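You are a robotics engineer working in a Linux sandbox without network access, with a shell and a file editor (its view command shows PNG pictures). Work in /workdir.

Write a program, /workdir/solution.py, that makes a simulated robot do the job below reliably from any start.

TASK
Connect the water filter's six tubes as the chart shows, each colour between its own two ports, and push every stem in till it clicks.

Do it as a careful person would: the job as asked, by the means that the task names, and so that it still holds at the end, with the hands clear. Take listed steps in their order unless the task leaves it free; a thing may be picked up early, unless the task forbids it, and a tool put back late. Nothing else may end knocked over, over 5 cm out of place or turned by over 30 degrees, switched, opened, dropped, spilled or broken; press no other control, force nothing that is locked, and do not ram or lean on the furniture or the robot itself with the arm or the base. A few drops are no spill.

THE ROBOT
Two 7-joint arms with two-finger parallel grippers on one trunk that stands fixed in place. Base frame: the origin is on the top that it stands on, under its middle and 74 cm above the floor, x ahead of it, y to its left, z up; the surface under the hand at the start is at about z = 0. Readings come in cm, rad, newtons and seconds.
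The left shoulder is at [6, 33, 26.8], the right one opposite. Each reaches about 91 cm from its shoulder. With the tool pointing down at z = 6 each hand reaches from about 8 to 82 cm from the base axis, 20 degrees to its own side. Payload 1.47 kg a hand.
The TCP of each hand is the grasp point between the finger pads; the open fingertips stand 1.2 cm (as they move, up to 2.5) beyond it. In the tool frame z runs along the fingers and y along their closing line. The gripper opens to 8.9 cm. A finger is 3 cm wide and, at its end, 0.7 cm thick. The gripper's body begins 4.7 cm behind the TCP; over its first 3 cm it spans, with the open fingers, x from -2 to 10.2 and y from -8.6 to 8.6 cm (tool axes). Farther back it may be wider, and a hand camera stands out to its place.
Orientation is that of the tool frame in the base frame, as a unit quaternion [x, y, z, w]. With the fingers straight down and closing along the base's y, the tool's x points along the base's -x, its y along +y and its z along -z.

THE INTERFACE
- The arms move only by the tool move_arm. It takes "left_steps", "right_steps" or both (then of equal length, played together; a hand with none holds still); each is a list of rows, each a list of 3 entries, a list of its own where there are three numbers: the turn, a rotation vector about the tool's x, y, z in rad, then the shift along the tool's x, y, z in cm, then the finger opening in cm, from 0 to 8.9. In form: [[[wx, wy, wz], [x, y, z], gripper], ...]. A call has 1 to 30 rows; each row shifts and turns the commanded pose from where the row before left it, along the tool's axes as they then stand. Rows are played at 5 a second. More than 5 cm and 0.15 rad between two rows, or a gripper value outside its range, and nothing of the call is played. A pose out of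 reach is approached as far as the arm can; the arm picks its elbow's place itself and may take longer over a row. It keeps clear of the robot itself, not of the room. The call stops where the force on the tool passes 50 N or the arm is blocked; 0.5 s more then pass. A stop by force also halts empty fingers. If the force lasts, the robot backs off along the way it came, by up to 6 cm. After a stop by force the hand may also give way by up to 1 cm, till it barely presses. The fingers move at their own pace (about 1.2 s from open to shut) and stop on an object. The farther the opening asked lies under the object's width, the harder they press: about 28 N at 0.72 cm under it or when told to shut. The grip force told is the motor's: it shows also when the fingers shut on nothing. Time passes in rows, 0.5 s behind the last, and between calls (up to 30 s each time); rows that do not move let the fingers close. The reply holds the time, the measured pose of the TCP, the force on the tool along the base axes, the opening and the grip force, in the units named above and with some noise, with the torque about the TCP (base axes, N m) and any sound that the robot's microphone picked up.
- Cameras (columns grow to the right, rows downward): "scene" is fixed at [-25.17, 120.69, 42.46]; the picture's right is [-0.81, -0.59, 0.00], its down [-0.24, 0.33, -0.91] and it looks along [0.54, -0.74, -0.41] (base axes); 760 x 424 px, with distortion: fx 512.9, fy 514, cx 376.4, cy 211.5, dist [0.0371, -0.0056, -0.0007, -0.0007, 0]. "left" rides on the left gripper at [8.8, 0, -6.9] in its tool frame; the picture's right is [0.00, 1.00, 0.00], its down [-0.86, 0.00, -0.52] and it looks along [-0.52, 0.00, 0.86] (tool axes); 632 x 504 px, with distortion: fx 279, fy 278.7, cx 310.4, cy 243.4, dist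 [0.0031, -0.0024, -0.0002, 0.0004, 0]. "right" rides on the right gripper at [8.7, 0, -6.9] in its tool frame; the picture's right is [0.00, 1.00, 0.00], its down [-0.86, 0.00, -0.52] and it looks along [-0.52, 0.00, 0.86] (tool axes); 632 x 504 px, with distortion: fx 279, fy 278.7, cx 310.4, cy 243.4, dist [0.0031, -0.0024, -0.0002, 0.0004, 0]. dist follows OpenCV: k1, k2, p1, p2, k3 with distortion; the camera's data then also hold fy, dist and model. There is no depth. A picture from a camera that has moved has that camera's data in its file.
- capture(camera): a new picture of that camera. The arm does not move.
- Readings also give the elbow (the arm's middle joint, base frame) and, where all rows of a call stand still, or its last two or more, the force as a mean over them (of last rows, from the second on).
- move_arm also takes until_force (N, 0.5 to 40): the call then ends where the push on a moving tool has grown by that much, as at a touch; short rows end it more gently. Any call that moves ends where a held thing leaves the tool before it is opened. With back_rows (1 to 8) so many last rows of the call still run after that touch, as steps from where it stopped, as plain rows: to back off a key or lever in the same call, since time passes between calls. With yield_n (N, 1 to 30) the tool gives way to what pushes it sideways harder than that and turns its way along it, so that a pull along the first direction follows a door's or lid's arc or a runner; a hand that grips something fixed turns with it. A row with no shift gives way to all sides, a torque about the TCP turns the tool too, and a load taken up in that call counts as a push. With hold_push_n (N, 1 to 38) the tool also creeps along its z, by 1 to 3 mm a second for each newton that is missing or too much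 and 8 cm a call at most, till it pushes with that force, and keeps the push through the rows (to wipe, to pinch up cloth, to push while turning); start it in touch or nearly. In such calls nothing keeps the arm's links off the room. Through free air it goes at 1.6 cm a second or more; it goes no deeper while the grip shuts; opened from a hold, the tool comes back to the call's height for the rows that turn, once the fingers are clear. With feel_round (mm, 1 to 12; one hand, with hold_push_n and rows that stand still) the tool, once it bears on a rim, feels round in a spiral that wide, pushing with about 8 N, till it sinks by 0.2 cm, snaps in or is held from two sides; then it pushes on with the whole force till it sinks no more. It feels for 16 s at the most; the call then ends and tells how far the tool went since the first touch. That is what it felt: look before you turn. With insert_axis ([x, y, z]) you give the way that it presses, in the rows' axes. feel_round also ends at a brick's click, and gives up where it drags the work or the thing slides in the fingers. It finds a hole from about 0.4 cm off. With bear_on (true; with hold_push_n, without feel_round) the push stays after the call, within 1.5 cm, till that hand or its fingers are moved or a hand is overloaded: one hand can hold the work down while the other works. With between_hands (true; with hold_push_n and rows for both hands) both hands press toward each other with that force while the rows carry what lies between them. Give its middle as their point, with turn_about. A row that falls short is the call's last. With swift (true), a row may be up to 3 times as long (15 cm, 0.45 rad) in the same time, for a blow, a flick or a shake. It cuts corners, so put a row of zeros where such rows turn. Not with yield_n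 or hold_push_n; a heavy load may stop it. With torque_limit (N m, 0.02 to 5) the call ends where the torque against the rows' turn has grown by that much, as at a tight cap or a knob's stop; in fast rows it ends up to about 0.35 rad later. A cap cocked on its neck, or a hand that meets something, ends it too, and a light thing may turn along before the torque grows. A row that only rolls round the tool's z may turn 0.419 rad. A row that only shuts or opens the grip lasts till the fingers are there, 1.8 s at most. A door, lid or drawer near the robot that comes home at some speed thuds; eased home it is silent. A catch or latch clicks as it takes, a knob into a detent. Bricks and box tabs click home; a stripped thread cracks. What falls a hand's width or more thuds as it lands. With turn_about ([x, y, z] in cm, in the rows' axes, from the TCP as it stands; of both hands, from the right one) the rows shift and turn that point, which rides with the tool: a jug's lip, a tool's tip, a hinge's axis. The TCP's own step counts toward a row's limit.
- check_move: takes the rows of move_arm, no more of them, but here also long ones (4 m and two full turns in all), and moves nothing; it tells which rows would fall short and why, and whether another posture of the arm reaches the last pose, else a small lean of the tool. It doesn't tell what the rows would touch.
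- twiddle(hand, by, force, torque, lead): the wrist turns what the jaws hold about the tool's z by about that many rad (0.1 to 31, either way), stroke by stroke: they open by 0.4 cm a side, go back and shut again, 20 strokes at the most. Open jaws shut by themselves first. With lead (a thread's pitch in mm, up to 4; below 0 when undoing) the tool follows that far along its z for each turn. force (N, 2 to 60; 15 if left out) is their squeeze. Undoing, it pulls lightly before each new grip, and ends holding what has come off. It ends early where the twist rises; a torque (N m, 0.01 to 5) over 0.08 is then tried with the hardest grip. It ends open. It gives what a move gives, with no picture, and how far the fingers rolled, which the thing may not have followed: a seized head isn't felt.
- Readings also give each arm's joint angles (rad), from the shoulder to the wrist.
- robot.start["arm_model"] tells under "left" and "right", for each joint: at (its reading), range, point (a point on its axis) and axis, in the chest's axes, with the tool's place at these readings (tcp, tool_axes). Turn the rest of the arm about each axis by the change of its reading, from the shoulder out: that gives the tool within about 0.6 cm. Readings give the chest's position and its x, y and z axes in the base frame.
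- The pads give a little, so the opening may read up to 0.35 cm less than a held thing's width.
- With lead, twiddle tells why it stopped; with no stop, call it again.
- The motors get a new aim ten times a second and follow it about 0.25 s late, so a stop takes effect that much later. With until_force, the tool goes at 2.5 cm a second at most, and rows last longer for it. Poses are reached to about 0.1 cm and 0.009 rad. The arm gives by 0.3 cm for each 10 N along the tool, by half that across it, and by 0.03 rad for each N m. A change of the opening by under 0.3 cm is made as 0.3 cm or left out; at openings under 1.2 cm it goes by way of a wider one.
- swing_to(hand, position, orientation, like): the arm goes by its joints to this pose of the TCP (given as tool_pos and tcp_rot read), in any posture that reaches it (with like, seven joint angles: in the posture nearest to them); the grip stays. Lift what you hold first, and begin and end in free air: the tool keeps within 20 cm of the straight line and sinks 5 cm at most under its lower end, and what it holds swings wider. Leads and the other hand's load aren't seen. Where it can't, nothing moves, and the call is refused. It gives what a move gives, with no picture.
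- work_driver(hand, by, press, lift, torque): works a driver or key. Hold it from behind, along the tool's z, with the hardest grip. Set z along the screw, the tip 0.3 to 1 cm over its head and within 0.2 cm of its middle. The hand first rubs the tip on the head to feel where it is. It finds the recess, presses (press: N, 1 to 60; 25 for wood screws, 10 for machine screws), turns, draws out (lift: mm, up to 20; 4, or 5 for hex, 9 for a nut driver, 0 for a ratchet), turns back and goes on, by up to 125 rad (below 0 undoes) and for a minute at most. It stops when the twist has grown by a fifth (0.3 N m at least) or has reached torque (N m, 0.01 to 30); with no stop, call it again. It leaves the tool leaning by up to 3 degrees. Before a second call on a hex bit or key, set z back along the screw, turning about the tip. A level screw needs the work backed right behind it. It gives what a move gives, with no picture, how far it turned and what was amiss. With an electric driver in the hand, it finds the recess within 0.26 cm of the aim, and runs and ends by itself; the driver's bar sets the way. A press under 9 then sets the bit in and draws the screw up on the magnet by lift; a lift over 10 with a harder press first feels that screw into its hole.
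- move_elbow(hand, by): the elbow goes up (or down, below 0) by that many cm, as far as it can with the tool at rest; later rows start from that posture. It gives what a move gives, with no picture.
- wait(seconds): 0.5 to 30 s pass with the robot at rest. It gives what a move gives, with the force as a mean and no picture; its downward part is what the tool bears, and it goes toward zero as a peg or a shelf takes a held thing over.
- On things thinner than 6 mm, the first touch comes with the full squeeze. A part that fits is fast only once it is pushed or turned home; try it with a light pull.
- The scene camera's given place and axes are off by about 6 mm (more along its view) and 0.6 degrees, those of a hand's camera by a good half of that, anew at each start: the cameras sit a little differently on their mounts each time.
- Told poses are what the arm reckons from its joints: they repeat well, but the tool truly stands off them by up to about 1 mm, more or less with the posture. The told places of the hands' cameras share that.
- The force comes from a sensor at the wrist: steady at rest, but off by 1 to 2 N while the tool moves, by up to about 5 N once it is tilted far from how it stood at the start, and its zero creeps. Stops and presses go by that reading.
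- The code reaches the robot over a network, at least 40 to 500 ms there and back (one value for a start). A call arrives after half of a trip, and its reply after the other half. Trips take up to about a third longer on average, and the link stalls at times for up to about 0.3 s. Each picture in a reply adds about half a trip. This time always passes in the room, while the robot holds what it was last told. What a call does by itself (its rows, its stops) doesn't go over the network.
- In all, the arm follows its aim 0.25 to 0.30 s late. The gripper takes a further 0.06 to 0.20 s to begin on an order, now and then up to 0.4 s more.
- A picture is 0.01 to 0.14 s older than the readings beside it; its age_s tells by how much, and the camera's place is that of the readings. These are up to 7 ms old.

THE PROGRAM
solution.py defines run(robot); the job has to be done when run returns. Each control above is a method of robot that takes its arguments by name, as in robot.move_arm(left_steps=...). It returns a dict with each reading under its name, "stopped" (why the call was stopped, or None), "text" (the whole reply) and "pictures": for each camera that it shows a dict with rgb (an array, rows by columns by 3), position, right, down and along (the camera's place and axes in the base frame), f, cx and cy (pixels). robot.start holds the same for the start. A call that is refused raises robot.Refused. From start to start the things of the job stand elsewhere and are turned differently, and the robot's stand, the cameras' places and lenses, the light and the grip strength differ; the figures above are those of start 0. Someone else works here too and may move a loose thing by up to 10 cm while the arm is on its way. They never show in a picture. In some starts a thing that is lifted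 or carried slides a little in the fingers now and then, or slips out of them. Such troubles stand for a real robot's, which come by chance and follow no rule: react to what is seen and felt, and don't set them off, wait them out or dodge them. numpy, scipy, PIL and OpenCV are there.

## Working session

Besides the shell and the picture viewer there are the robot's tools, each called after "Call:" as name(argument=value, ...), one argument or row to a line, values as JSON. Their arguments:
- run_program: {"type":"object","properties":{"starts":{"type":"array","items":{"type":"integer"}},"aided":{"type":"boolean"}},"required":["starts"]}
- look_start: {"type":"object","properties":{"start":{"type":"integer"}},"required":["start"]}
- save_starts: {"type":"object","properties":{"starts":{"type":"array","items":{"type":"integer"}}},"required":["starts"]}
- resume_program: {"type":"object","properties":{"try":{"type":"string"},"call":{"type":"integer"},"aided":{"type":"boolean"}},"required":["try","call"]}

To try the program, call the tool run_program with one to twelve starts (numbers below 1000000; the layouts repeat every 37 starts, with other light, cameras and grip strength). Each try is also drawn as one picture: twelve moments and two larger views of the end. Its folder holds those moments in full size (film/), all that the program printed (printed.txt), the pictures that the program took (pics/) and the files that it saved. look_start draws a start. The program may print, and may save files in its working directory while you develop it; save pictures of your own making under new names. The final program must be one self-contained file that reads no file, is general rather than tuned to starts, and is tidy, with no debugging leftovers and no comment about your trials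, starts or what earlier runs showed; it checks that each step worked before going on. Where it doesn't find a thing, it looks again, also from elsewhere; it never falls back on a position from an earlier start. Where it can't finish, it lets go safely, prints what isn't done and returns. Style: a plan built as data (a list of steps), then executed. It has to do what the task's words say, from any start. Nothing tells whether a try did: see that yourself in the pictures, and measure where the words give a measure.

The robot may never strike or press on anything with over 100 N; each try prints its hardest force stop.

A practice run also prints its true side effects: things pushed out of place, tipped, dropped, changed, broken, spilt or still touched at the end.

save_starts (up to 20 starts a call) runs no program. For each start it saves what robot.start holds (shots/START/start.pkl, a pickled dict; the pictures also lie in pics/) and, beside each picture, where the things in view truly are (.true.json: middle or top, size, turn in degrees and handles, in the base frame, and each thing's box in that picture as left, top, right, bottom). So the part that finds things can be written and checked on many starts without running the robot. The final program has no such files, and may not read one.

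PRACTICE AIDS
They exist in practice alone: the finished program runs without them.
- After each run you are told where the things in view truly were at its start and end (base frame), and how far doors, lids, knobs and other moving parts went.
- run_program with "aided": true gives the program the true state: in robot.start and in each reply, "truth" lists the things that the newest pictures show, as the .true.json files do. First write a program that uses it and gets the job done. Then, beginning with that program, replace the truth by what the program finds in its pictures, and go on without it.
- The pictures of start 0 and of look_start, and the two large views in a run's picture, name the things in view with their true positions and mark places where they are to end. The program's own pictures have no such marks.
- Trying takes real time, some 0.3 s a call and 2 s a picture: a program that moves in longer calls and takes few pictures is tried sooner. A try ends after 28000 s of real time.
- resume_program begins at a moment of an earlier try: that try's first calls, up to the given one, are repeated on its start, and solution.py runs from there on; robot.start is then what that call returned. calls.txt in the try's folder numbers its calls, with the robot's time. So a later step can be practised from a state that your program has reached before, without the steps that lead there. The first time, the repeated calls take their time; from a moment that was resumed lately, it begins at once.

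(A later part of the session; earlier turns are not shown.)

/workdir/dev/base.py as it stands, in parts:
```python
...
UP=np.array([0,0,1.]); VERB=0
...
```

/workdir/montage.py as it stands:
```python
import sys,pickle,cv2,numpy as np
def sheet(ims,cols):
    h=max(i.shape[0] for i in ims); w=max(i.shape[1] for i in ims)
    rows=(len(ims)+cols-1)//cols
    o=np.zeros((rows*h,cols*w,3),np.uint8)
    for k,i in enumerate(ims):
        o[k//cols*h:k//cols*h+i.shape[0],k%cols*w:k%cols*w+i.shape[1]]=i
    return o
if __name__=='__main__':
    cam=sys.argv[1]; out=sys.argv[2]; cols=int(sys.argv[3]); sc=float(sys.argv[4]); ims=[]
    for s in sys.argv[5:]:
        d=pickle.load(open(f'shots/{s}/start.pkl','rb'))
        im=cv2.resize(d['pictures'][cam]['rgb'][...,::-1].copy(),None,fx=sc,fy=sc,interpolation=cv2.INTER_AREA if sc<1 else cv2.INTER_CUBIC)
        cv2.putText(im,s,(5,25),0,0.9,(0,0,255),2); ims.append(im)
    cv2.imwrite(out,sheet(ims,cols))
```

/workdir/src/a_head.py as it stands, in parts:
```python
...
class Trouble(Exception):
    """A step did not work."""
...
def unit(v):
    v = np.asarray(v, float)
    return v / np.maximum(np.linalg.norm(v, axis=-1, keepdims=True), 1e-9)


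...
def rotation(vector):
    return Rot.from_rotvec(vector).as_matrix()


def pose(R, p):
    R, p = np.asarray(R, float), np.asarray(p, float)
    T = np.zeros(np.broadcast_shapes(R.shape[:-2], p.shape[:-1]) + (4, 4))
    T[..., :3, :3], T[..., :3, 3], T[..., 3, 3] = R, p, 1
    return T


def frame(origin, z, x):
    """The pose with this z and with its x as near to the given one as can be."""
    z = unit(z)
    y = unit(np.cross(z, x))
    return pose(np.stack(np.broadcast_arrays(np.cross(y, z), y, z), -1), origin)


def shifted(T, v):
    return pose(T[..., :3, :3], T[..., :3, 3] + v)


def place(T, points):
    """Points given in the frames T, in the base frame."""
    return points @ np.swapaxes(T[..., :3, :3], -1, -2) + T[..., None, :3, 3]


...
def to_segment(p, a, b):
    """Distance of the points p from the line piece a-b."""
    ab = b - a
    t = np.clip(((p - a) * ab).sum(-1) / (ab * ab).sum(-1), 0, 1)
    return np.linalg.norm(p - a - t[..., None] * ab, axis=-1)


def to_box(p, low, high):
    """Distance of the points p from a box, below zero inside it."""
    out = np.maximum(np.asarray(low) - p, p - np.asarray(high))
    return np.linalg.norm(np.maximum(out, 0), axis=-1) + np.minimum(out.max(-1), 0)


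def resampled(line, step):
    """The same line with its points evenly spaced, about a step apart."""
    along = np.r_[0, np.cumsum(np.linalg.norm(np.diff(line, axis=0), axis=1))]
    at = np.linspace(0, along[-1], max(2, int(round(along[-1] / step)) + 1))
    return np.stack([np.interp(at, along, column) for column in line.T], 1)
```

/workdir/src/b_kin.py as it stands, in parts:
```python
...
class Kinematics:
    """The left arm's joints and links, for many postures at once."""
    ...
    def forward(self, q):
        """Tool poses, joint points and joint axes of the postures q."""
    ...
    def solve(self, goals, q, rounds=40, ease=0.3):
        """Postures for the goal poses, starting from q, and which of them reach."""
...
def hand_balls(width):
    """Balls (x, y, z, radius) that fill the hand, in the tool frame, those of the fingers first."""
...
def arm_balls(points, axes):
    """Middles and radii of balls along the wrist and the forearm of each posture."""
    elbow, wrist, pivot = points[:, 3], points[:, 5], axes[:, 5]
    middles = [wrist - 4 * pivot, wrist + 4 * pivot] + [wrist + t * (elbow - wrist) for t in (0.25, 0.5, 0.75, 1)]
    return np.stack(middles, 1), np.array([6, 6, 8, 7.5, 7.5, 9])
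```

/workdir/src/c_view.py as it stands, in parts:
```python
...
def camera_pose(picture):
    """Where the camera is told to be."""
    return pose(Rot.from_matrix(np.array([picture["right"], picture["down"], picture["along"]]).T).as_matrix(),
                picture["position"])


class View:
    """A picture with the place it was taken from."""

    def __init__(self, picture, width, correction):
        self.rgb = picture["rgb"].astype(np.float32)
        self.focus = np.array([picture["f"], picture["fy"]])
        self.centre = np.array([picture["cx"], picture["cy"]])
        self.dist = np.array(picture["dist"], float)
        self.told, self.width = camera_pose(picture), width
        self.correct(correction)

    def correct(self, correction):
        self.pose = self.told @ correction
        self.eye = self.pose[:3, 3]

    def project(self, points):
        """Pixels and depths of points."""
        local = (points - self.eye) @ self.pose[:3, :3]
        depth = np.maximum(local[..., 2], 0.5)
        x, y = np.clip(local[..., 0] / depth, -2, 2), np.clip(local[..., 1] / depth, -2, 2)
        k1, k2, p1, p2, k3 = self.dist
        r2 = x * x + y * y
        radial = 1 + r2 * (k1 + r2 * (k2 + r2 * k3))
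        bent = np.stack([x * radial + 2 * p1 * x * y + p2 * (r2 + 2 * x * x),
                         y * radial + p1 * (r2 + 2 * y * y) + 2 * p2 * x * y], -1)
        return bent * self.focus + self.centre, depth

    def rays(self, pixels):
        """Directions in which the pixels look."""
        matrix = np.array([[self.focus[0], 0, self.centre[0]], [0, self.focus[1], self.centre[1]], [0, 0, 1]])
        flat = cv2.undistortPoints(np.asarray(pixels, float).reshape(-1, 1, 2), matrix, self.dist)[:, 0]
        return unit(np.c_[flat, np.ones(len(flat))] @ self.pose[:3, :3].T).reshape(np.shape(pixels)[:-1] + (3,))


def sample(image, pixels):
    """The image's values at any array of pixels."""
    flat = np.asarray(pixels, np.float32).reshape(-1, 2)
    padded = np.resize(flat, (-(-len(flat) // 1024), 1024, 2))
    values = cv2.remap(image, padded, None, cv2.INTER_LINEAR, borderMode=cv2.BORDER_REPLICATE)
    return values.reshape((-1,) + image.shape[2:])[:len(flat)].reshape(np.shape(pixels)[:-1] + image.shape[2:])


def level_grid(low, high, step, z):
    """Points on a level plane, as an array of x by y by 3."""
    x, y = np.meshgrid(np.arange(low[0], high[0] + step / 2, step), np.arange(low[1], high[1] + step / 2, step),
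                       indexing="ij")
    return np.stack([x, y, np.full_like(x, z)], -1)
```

View /workdir/v/a.png

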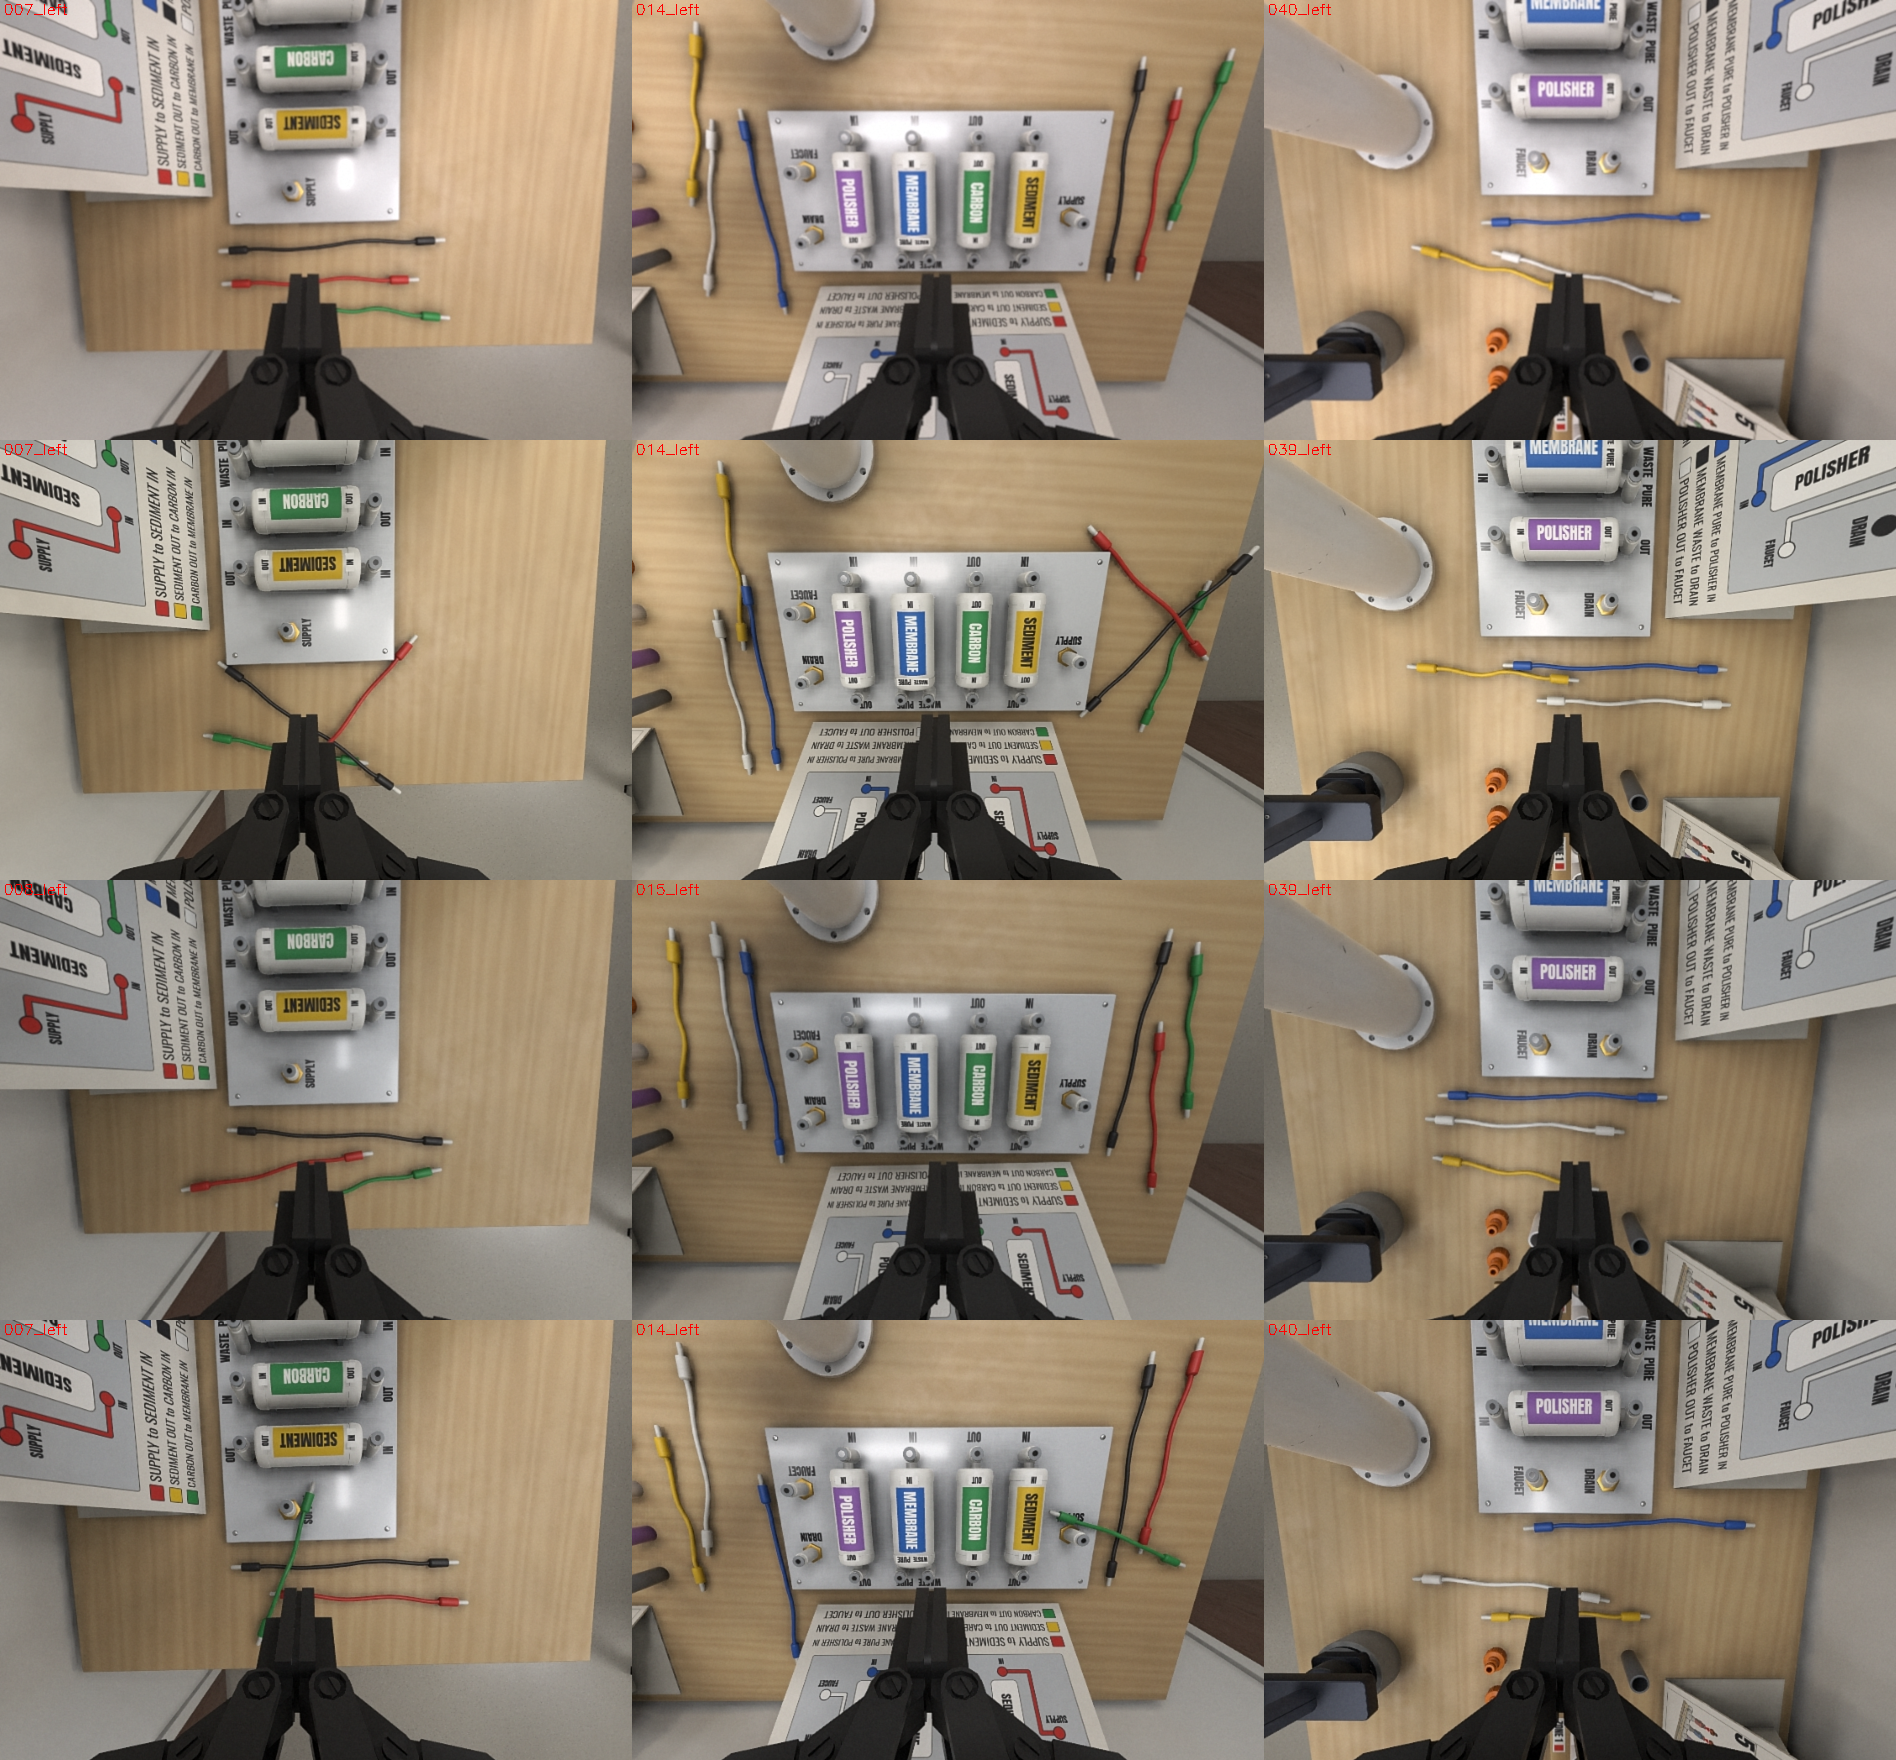

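```bash
cd /workdir; cat > src/d_board.py <<'E'
# ---------------------------------------------------------------- finding the board

def bore_likeness(view, grid):
    """How much each point of a level grid looks like the middle of an empty port."""
    step = grid[1, 0, 0] - grid[0, 0, 0]
    pixels, _ = view.project(grid)
    grey = sample(view.rgb.mean(2), pixels)
    n = int(round(0.68 / step))
    radius = np.hypot(*np.mgrid[-n:n + 1, -n:n + 1]) * step
    disc = (radius <= 0.68).astype(np.float32)
    disc /= disc.sum()
    ideal = ndimage.gaussian_filter(np.clip((radius - BORE_RADIUS) / step + 0.5, 0, 1), 0.06 / step)
    ideal = (ideal - (ideal * disc).sum()).astype(np.float32)
    mean = cv2.filter2D(grey, -1, disc)
    spread = np.maximum(cv2.filter2D(grey * grey, -1, disc) - mean * mean, 0) + 9
    likeness = cv2.filter2D(grey, -1, ideal * disc) / np.sqrt(spread * (ideal * ideal * disc).sum())
    return likeness * view.shows(pixels)


def board_pose(x, y, z, yaw):
    return pose(rotation(UP * yaw), [x, y, z])


def port_points(board):
    return place(board, np.array([(x, y, PORT_TOP) for x, y in PORTS.values()]))


def find_board(view):
    """The board's rough pose from one picture that shows all of it, or None."""
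    step, layout = 0.1, np.array(list(PORTS.values()))
    grid = level_grid((5, 5), (60, 90), step, PORT_TOP)
    likeness = ndimage.maximum_filter(np.clip(bore_likeness(view, grid), 0, 1) ** 2, 5)
    best = (0, None)
    for yaw in np.radians(np.arange(-25, 25, 0.5)):
        offsets = np.round(layout @ rotation(UP * yaw)[:2, :2].T / step).astype(int)
        total = sum(np.roll(likeness, -offset, (0, 1)) for offset in offsets)
        i, j = np.unravel_index(total.argmax(), total.shape)
        if total[i, j] > best[0]:
            best = (total[i, j], (*grid[i, j, :2], 0, yaw))
    return np.array(best[1]) if best[0] > 5.5 else None


def find_bore(view, port, reach):
    """The pixel of a port's middle, looked for within reach of where it should be, or None."""
    step, margin = 0.05, 14
    grid = level_grid(port - reach - margin * step, port + reach + margin * step, step, port[2])
    likeness = bore_likeness(view, grid)[margin:-margin, margin:-margin]
    i, j = np.unravel_index(likeness.argmax(), likeness.shape)
    if likeness[i, j] < 0.85 or min(i, j) < 1 or max(i, j) > min(likeness.shape) - 2:
        return None
    finer = [(a - c) / (2 * (a - 2 * b + c)) for a, b, c in (likeness[i - 1:i + 2, j], likeness[i, j - 1:j + 2])]
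    return view.project(grid[i + margin, j + margin] + step * np.array([*finer, 0]))[0]


def calibrate(views, rough):
    """The board's pose and the camera's true seat on the hand, from the ports as seen from several sides."""
    values = np.r_[rough, np.zeros(6)]

    def apply(values):
        correction = pose(rotation(values[7:]), values[4:7])
        for view in views:
            view.correct(correction)
        return board_pose(*values[:4]), correction

    def misses(values):
        ports = port_points(apply(values)[0])
        seen = [view.project(ports[k])[0] - pixel for view, k, pixel in sightings]
        return np.concatenate(seen + [values[2:3] / 0.1, values[4:7] / 1.0, values[7:] / 0.03])

    for reach in (1.5, 0.4):
        ports = port_points(apply(values)[0])
        sightings = [(view, k, find_bore(view, port, reach)) for view in views for k, port in enumerate(ports)]
        sightings = [s for s in sightings if s[2] is not None]
        if len(sightings) < 4 * len(views):
            raise Trouble("too few ports are seen")
        fit = least_squares(misses, values, loss="cauchy", f_scale=reach + 0.1, x_scale="jac")
        values = fit.x
    if np.median(np.abs(fit.fun)) > 0.6:
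        raise Trouble("the pictures of the ports do not agree")
    return apply(values)


E
python3 - <<'E'
s=open('/workdir/src/c_view.py').read()
s=s.replace('''    def rays(self''','''    def shows(self, pixels):
        """Whether the pixels are in the picture and not behind the hand."""
        return sample(self.open, pixels) > 0.99

    def rays(self''')
s=s.replace('''        self.correct(correction)

    def correct''','''        self.correct(correction)
        self.open = self.past_hand(np.linalg.inv(mount @ correction))

    def past_hand(self, to_camera):
        """A mask of the pixels that look past the hand's own fingers and body."""
        mask = np.zeros(self.rgb.shape[:2], np.uint8)
        mask[2:-2, 2:-2] = 1
        w = self.width / 2
        tip = FINGERTIP - 1.3 * (self.width / 8.9) ** 3
        parts = [[(x, y, z) for x, z in ((2.5, -4.5), (-2.5, -4.5), (4.2, -7.5)) for y in (-5.6, 5.6)]]
        for side in (-1, 1):
            for near, far, low, high in ((-0.08, 0.8, -1.2, 0.08), (-0.08, 1.45, -6.5, -0.9)):
                parts.append([(x, side * (w + y), tip + z) for x in (-1.6, 1.6) for y in (near, far) for z in (low, high)])
            parts.append([(x, side * (w + y), tip + z) for x in (-1.6, 1.6)
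                          for y, z in ((1.3, -3.8), (5.4, -6.4), (5.4, -8.5), (0, -8.5))])
        for corners in parts:
            pixels, _ = self.project(place(self.pose @ to_camera, np.array(corners)))
            cv2.fillConvexPoly(mask, cv2.convexHull(np.round(pixels).astype(np.int32)), 0)
        return mask.astype(np.float32)

    def correct''').replace("def __init__(self, picture, width, correction):","def __init__(self, picture, width, mount, correction):")
s=s.replace('''        self.correct(correction)
        self.open = self.past_hand(np.linalg.inv(mount @ correction))''','''        self.tool = self.told @ np.linalg.inv(mount)
        self.correct(correction)
        self.open = self.past_hand()''').replace("def past_hand(self, to_camera):","def past_hand(self):").replace("place(self.pose @ to_camera,","place(self.tool,")
open('/workdir/src/c_view.py','w').write(s)
E
cat > lib.py <<'E'
import glob,pickle,sys,time,os
for _f in sorted(glob.glob('/workdir/src/[a-y]_*.py')): exec(compile(open(_f).read(),_f,'exec'))
np.set_printoptions(precision=2,suppress=True,linewidth=200)
from montage import sheet
def tool_of(r): return pose(Rot.from_quat(r['left_tcp_rot']).as_matrix(), r['left_tool_pos'])
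def survey(run):
    s=int(run.split('start')[1]); st=pickle.load(open(f'/workdir/shots/{s}/start.pkl','rb'))
    mount=np.linalg.inv(tool_of(st))@camera_pose(st['pictures']['left'])
    V=[];truth=[]
    for name,k,r in pickle.load(open(f'/workdir/runs/{run}/log.pkl','rb')):
        if name!='capture': last=r
        else: V.append(View(r['pictures']['left'],last['left_width'],mount,np.eye(4))); truth.append(r['truth']); V[-1].pic=r['pictures']['left']
    return V,mount,truth
E
cat > t5.py <<'E'
from lib import *
ims=[]
for run in sys.argv[1:]:
    V,mount,_=survey(run); t=time.time()
    rough=find_board(V[2]); t1=time.time()
    B,C=calibrate(V[2:9],rough)
    P=port_points(B); E=[]
    for k,p in enumerate(P):
        e=[]
        for v in V[2:9]:
            px=find_bore(v,p,0.4)
            if px is not None: r=v.rays(px); e.append((v.eye+r*(p[2]-v.eye[2])/r[2]-p)[:2])
        E.append([len(e),*np.mean(e,0)*10] if e else [0,0,0])
    print(run,rough,B[:3,3],np.degrees(np.arctan2(B[1,0],B[0,0])).round(2),'corr',C[:3,3],Rot.from_matrix(C[:3,:3]).as_rotvec()*57.3,'mount',mount[:3,3],'%.1f %.1f'%(t1-t,time.time()-t1)); print(np.array(E).T)
    v=View(V[3].pic,V[3].width,mount,C); im=v.rgb[...,::-1].copy(); im[v.open<1,2]+=80; ims.append(np.clip(im,0,255).astype(np.uint8)[240:])
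cv2.imwrite('v/a.png',sheet(ims,2))
E
python3 t5.py 010_start1 010_start3 010_start20 010_start31
```

```text
010_start1 [31.  47.8  0.   0. ] [31.13 48.01 -0.  ] 0.07 corr [ 0.29  0.07 -0.26] [-0.   -0.08 -0.35] mount [ 8.76 -0.01 -6.95] 0.7 2.5
[[ 4.    4.    5.    5.    6.    3.    5.    3.    7.    6.    4.    5.  ]
 [-0.05 -0.04 -0.01  0.03  0.   -0.05 -0.03  0.   -0.03 -0.06 -0.06  0.02]
 [ 0.01 -0.1  -0.16  0.08 -0.04  0.01  0.   -0.04 -0.01 -0.02  0.   -0.09]]
010_start3 [31.4 47.5  0.   0. ] [31.32 47.95  0.01] -0.0 corr [ 0.27  0.04 -0.7 ] [ 0.11  0.25 -0.02] mount [ 8.59 -0.01 -6.99] 0.7 3.4
[[ 5.    4.    5.    5.    6.    3.    5.    4.    7.    5.    4.    5.  ]
 [-0.07 -0.08 -0.02  0.04 -0.06 -0.08 -0.06  0.05 -0.01 -0.01 -0.15  0.03]
 [-0.02 -0.06 -0.18  0.1  -0.    0.01 -0.01 -0.04 -0.01 -0.01 -0.05 -0.07]]
010_start20 [31.4 47.8  0.   0. ] [31.25 47.9  -0.01] 0.01 corr [-0.09 -0.29 -0.3 ] [-0.1   0.18 -0.35] mount [ 8.64 -0.07 -6.96] 0.6 2.6
[[ 5.    4.    5.    5.    6.    3.    5.    4.    7.    6.    4.    5.  ]
 [-0.06 -0.09 -0.02  0.07 -0.04 -0.09 -0.11  0.04 -0.06 -0.09 -0.12  0.03]
 [-0.07 -0.1  -0.24  0.02 -0.04  0.06  0.01  0.01 -0.02 -0.02 -0.07 -0.19]]
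010_start31 [30.6 47.5  0.   0. ] [31.09 48.11  0.02] 0.07 corr [ 0.54  0.35 -0.06] [-0.06 -0.09  0.03] mount [ 8.75  0.06 -6.97] 0.5 2.1
[[ 4.    4.    5.    5.    6.    3.    5.    3.    7.    6.    4.    5.  ]
 [-0.07  0.02  0.01 -0.01  0.05  0.05  0.04 -0.   -0.03 -0.05  0.05 -0.04]
 [ 0.17  0.13  0.1   0.13  0.   -0.07 -0.07 -0.27 -0.07 -0.02 -0.18  0.04]]
```

View /workdir/v/a.png

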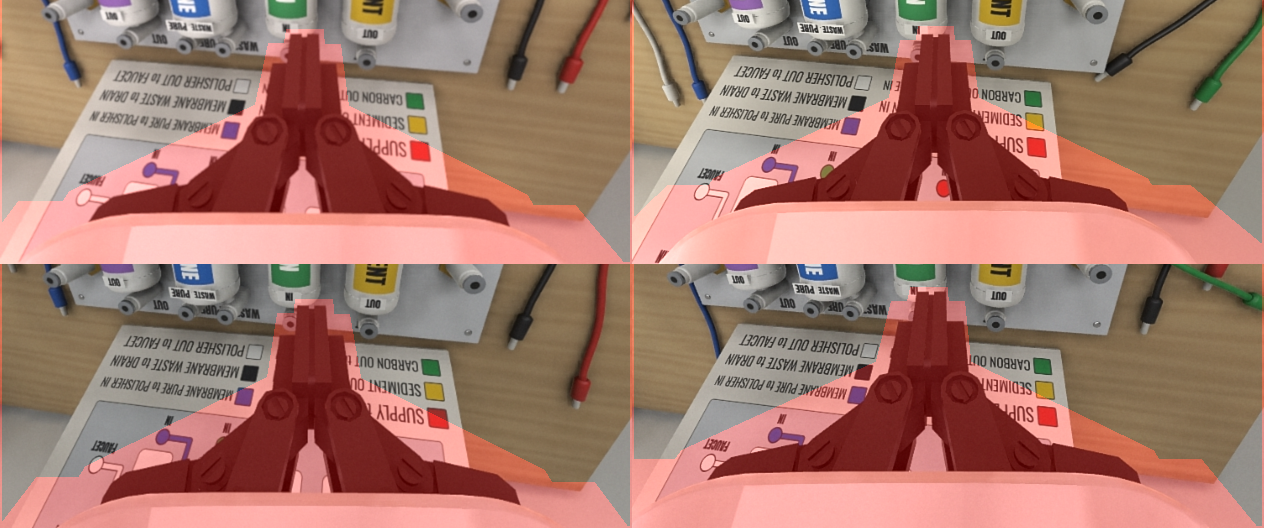

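```bash
cd /workdir; cat > src/h_room.py <<'E'
# ---------------------------------------------------------------- what stands in the arm's way

CHART_WIDTH, CHART_HEIGHT, CHART_LEAN = 42.0, 30.4, np.radians(29.6)


def chart_pose(x, y, yaw):
    """The chart's frame: at the middle of its foot, x up its face and z out of it."""
    return pose(rotation(UP * yaw) @ rotation([0, CHART_LEAN - np.pi / 2, 0]), [x, y, 0.6])


def to_cylinder(radial, axial):
    return np.hypot(np.maximum(radial, 0), np.maximum(axial, 0)) + np.minimum(np.maximum(radial, axial), 0)


def arch(start, start_way, end, end_way, length):
    """A smooth line of this length that leaves start one way and comes to end another."""
    t = np.linspace(0, 1, 41)[:, None]
    lines = [(1 - t) ** 3 * start + 3 * (1 - t) ** 2 * t * (start + pull * start_way)
             + 3 * (1 - t) * t ** 2 * (end - pull * end_way) + t ** 3 * end
             for pull in np.linspace(0.15, 0.9, 31) * length]
    misses = [abs(np.linalg.norm(np.diff(line, axis=0), axis=1).sum() - length) for line in lines]
    return resampled(lines[int(np.argmin(misses))], 0.5)


class Room:
    """The firm things round the board, and the tubes, which give way."""

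    def __init__(self, board, chart):
        self.board, self.chart = board, chart
        self.ports = dict(zip(PORTS, port_points(board)))
        self.filled = set()
        self.tubes = {}

    def outlet(self, port):
        """Where the tube leaves a plug that sits in this port."""
        return self.ports[port] + UP * (PLUG - STEM)

    def distance(self, points):
        """How far the points are from anything firm."""
        local = place(np.linalg.inv(self.board), points)
        x, y, z = np.moveaxis(local, -1, 0)
        found = [z, to_box(local, (-BOARD_HALF[0], -BOARD_HALF[1], -1), (*BOARD_HALF, BOARD_TOP))]
        for middle, radius in CARTRIDGES:
            found.append(to_cylinder(np.hypot(y - middle, z - BOARD_TOP - radius) - radius, np.abs(x) - 7.4))
        for name, (px, py) in PORTS.items():
            top = PORT_TOP + (PLUG - STEM) * (name in self.filled)
            found.append(to_cylinder(np.hypot(x - px, y - py) - POST_RADIUS, z - top))
        half = CHART_WIDTH / 2 + 0.5
        found.append(to_box(place(np.linalg.inv(self.chart), points), (-20, -half, -25), (CHART_HEIGHT + 0.5, half, 0.5)))
        # The next job's parts and its chart, and the robot's middle post.
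        found += [to_box(points, low, high) for low, high in (((12, -60, 0), (70, 2.5, 9)), ((44, -60, 0), (70, -1.5, 29)),
                                                             ((-20, -10, 0), (7, 7, 70)))]
        return np.min(found, 0)

    def brushing(self, middles, radii, tubes):
        """How deep balls reach into the given tubes, summed over the tubes."""
        total = np.zeros(middles.shape[:-2])
        for line in tubes:
            gap = cKDTree(line).query(middles, distance_upper_bound=10)[0] - radii - TUBE_RADIUS
            total += np.clip(0.8 - gap.min(-1), 0, None)
        return total

    def others(self, colour):
        return [line for name, line in self.tubes.items() if name != colour]


class Planner:
    """Judges poses and paths of the hand, and finds postures for them."""

    def __init__(self, kinematics, room):
        self.kinematics, self.room = kinematics, room

    def hand_room(self, poses, width):
        """What the hand has to spare at each pose; the fingers may come closer to things than its body."""
        balls = hand_balls(width)
        gaps = self.room.distance(place(poses, balls[:, :3])) - balls[:, 3]
        return np.minimum(gaps[..., :FINGER_BALLS].min(-1), gaps[..., FINGER_BALLS:].min(-1) - 0.5)

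    def hand_brushing(self, poses, width, tubes):
        balls = hand_balls(width)
        return self.room.brushing(place(poses, balls[:, :3]), balls[:, 3], tubes)

    def arm_room(self, q):
        """What the arm has to spare in each posture, from the room and from itself."""
        T, points, axes = self.kinematics.forward(q)
        middles, radii = arm_balls(points, axes)
        spare = (self.room.distance(middles) - radii).min(-1)
        hand = hand_balls(3.0)[FINGER_BALLS - 2:]
        middles = np.concatenate([place(T, hand[:, :3]), middles[:, :2]], 1)
        radii = np.r_[hand[:, 3], radii[:2]]
        shoulder, pivot, elbow = points[:, None, 0], axes[:, None, 1], points[:, None, 2]
        for a, b, radius in ((shoulder * [1, 1, 0], shoulder, 7.5), (shoulder - 7 * pivot, shoulder + 7 * pivot, 7),
                             (shoulder, elbow, 7)):
            spare = np.minimum(spare, (to_segment(middles, a, b) - radius - radii).min(-1))
        return spare

    def strain(self, q):
        """A price for postures near the joints' stops, near things or with a straight wrist or elbow."""
        slack, spare = self.kinematics.slack(q), self.arm_room(q)
        price = (6 * np.maximum(0.6 - slack, 0) ** 2 + 0.05 * np.maximum(4 - spare, 0) ** 2
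                 + 6 * np.maximum(0.4 - np.abs(q[:, 5]), 0) + 3 * np.maximum(0.8 - q[:, 3], 0))
        return np.where((slack < 0.2) | (spare < 0.5), np.inf, price)

    def postures(self, paths, near, lead=0):
        """For each path of poses: the best postures along it and their price.

        They are sought at the pose numbered lead, and followed from there to both ends.
        """
        seeds = self.kinematics.seeds(paths[:, lead])
        seeds = np.concatenate([seeds, np.tile(near, (len(paths), 1, 1))], 1)
        owner = np.repeat(np.arange(len(paths)), seeds.shape[1])
        q, reached = self.kinematics.solve(paths[owner, lead], seeds.reshape(-1, 7))
        price = np.where(reached, self.strain(q), np.inf)
        track = np.repeat(q[:, None], paths.shape[1], 1)
        steps = [(k, k - 1) for k in range(lead + 1, paths.shape[1])] + [(k, k + 1) for k in range(lead - 1, -1, -1)]
        for k, before in steps:
            live = np.flatnonzero(np.isfinite(price))
            if len(live) == 0:
                break
            q, reached = self.kinematics.solve(paths[owner[live], k], track[live, before], rounds=8, ease=0.15)
            smooth = np.abs(q - track[live, before]).max(1) < 0.9
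            price[live] = np.where(reached & smooth, np.maximum(price[live], self.strain(q)), np.inf)
            track[live, k] = q
        price = (price + 0.03 * np.abs(track[:, 0] - near).sum(1)).reshape(len(paths), -1)
        best = price.argmin(1) + np.arange(len(paths)) * seeds.shape[1]
        return track[best], price.min(1)

    def ranked(self, paths, prices, near, lead=0, batch=40):
        """Yields (price, number, postures) of the paths that the arm can follow, roughly cheapest first."""
        order = [k for k in np.argsort(prices) if np.isfinite(prices[k])]
        found = []
        while order or found:
            if order and (not found or prices[order[0]] < found[0][0] - 0.5):
                some, order = order[:batch], order[batch:]
                tracks, strains = self.postures(paths[some], near, lead)
                found += [(prices[k] + s, k, t) for k, s, t in zip(some, strains, tracks) if np.isfinite(s)]
                found.sort(key=lambda entry: entry[:2])
            else:
                yield found.pop(0)

    def swing_price(self, a, b, width, tubes, lowest):
        """A price for going straight from posture a to b by the joints."""
        q = np.linspace(a, b, int(np.abs(b - a).max() / 0.07) + 2)
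        poses = self.kinematics.forward(q)[0]
        for spare, wanted in ((self.hand_room(poses, width), 3), (self.arm_room(q), 2), (poses[:, 2, 3] - lowest, 0)):
            if spare.min() < min(wanted, 0.8 * spare[0] - 0.1, 0.8 * spare[-1] - 0.1):
                return np.inf
        brushing = self.hand_brushing(poses, width + 2, tubes)
        return np.abs(b - a).max() + 10 * max(0, brushing.max() - max(brushing[0], brushing[-1]))

    def route(self, a, b, width, tubes, lowest=0.0):
        """Postures to pass through from a to b, b last, or None."""
        direct = self.swing_price(a, b, width, tubes, lowest)
        if direct < np.abs(b - a).max() + 0.5:
            return [b]
        ends = []
        for q in (a, b):
            here = self.kinematics.forward(q[None])[0][0]
            moves = [UP * 8, UP * 16, UP * 26, UP * 8 - 8 * here[:3, 2], UP * 20 - 5 * here[:3, 2],
                     UP * 15 + [8, 8, 0]]
            lifted, reached = self.kinematics.solve(shifted(here, np.array(moves)), np.tile(q, (len(moves), 1)), 20)
            ends.append([q] + list(lifted[reached]))
        away = [self.swing_price(a, q, width, tubes, lowest) for q in ends[0]]
        back = [self.swing_price(q, b, width, tubes, lowest) for q in ends[1]]
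        best = (direct, [b])
        for p, first in zip(ends[0], away):
            for q, last in zip(ends[1], back):
                high = (p + q) / 2
                high[1:4] = -0.5, 0, 1.6
                for middle in ([], [high]):
                    stops = [p, *middle, q]
                    if first + last + np.abs(np.diff(stops, axis=0)).max(1).sum() < best[0]:
                        price = first + last + sum(self.swing_price(u, v, width, tubes, lowest)
                                                   for u, v in zip(stops, stops[1:]))
                        if price < best[0]:
                            best = (price, [s for s in stops if s is not a and s is not b] + [b])
        return best[1] if np.isfinite(best[0]) else None


E
cat > src/i_arm.py <<'E'
# ---------------------------------------------------------------- moving the arm

def tool_pose(reply, hand="left"):
    return pose(Rot.from_quat(reply[hand + "_tcp_rot"]).as_matrix(), reply[hand + "_tool_pos"])


def rows_through(start, poses, width, stride, turn=0.12):
    """Rows for move_arm that go straight from pose to pose, stride cm at most each."""
    rows = []
    for goal in poses:
        spin = Rot.from_matrix(start[:3, :3].T @ goal[:3, :3]).as_rotvec()
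        way = goal[:3, 3] - start[:3, 3]
        n = max(1, int(np.ceil(max(np.linalg.norm(way) / stride, np.linalg.norm(spin) / turn))))
        rows += [[(spin / n).tolist(), (way @ start[:3, :3] @ rotation(spin * k / n) / n).tolist(), width]
                 for k in range(n)]
        start = goal
    return rows


class Arm:
    """The left arm, its gripper and its camera."""

    def __init__(self, robot):
        self.robot, self.reply = robot, robot.start
        self.kinematics = Kinematics(robot.start)
        self.aim = self.pose
        self.opening = float(np.clip(self.reply["left_width"], 0, 8.9))
        self.mount = np.linalg.inv(self.pose) @ camera_pose(robot.start["pictures"]["left"])
        self.correction = np.eye(4)
        self.sounds = ""

    pose = property(lambda self: tool_pose(self.reply))
    joints = property(lambda self: np.array(self.reply["left_joint angles"]))
    width = property(lambda self: self.reply["left_width"])
    force = property(lambda self: np.array(self.reply.get("left_mean force", self.reply["left_wrist_force"])))

    def call(self, name, **arguments):
        self.reply = getattr(self.robot, name)(**arguments)
        self.sounds += " " + str(self.reply.get("heard", ""))
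        return self.reply["stopped"]

    def still(self, n):
        return [[[0, 0, 0], [0, 0, 0], self.opening]] * n

    def glide(self, poses, stride=3.0, turn=0.12, rest=0, **options):
        """Moves straight through the poses. Tells whether it came to the last without a stop."""
        rows = rows_through(self.aim, poses, self.opening, stride, turn) + self.still(rest)
        for first in range(0, len(rows), 30):
            if self.call("move_arm", left_steps=rows[first:first + 30], **options):
                self.aim = self.pose
                return False
        self.aim = poses[-1]
        if "out of reach" in self.reply["text"]:
            self.aim = self.pose
            return np.linalg.norm(self.pose[:3, 3] - poses[-1][:3, 3]) < 0.3
        return True

    def nudge(self, way, stride=3.0, **options):
        return self.glide([shifted(self.aim, way)], stride, **options)

    def can_glide(self, poses):
        rows = rows_through(self.aim, poses, self.opening, 50, 0.8)
        return "every row is in reach" in self.robot.check_move(left_steps=rows[:30])["text"]

    def swing(self, q, goal=None):
        """Goes by the joints to a posture, or to the goal pose in a posture like it."""
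        goal = self.kinematics.forward(q[None])[0][0] if goal is None else goal
        try:
            stopped = self.call("swing_to", hand="left", position=goal[:3, 3].tolist(),
                                orientation=Rot.from_matrix(goal[:3, :3]).as_quat().tolist(), like=q.tolist())
        except self.robot.Refused:
            return False
        self.aim = self.pose if stopped else goal
        return not stopped

    def grip(self, opening):
        if opening != self.opening:
            self.opening = opening
            self.call("move_arm", left_steps=self.still(1))

    def rest(self, seconds=0.5):
        self.call("wait", seconds=seconds)

    def look(self):
        self.rest()
        picture = self.robot.capture(camera="left")["pictures"]["left"]
        return View(picture, self.width, self.mount, self.correction)

    def viewpoint(self, eye, target, down):
        """Tool poses that put the camera at eye, looking at target, with the picture's foot toward down."""
        along = unit(np.subtract(target, eye))
        return frame(eye, along, np.cross(down, along)) @ np.linalg.inv(self.mount @ self.correction)

    def park_other_hand(self):
        here = tool_pose(self.reply, "right")
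        high = pose(here[:3, :3], [here[0, 3] - 4, here[1, 3], 45])
        rows = rows_through(here, [high, pose(here[:3, :3], [30, -32, 45])], 8.9, 4.5)
        self.call("move_arm", right_steps=rows)


E
cat > t6.py <<'E'
from lib import *
for name,k,r in pickle.load(open('runs/010_start1/log.pkl','rb')):
    if name!='capture': last=r
    else: 
        M=np.linalg.inv(tool_of(last))@camera_pose(r['pictures']['left']); print(M[:3,3],end=' ')
st=pickle.load(open('shots/0/start.pkl','rb')); K=Kinematics(st); R=Room(board_pose(31.1,48,0,0),chart_pose(45.1,44.8,0)); P=Planner(K,R)
print(); print(P.arm_room(np.array([[-1.885,-0.651,0.337,3.086,1.159,1.145,0.747],[-1.023, 0.515, -0.101, 1.71, 0.394, 1.45, 0.468]])), place(R.chart,np.array([[30.4,-21,0],[10,0,5]])))
E
python3 t6.py
```

```text
[ 8.66  0.1  -6.97] [ 8.77 -0.01 -6.91] [ 8.74 -0.01 -6.94] [ 8.74 -0.01 -6.95] [ 8.74  0.02 -6.92] [ 8.68  0.07 -6.94] [ 8.68 -0.07 -6.9 ] [ 8.65 -0.05 -6.95] [ 8.6  -0.04 -6.95] [ 8.67 -0.08 -6.94] [ 8.76 -0.   -6.93] 
[-1.23 24.07] [[60.12 23.8  27.03]
 [45.69 44.8  11.76]]
```

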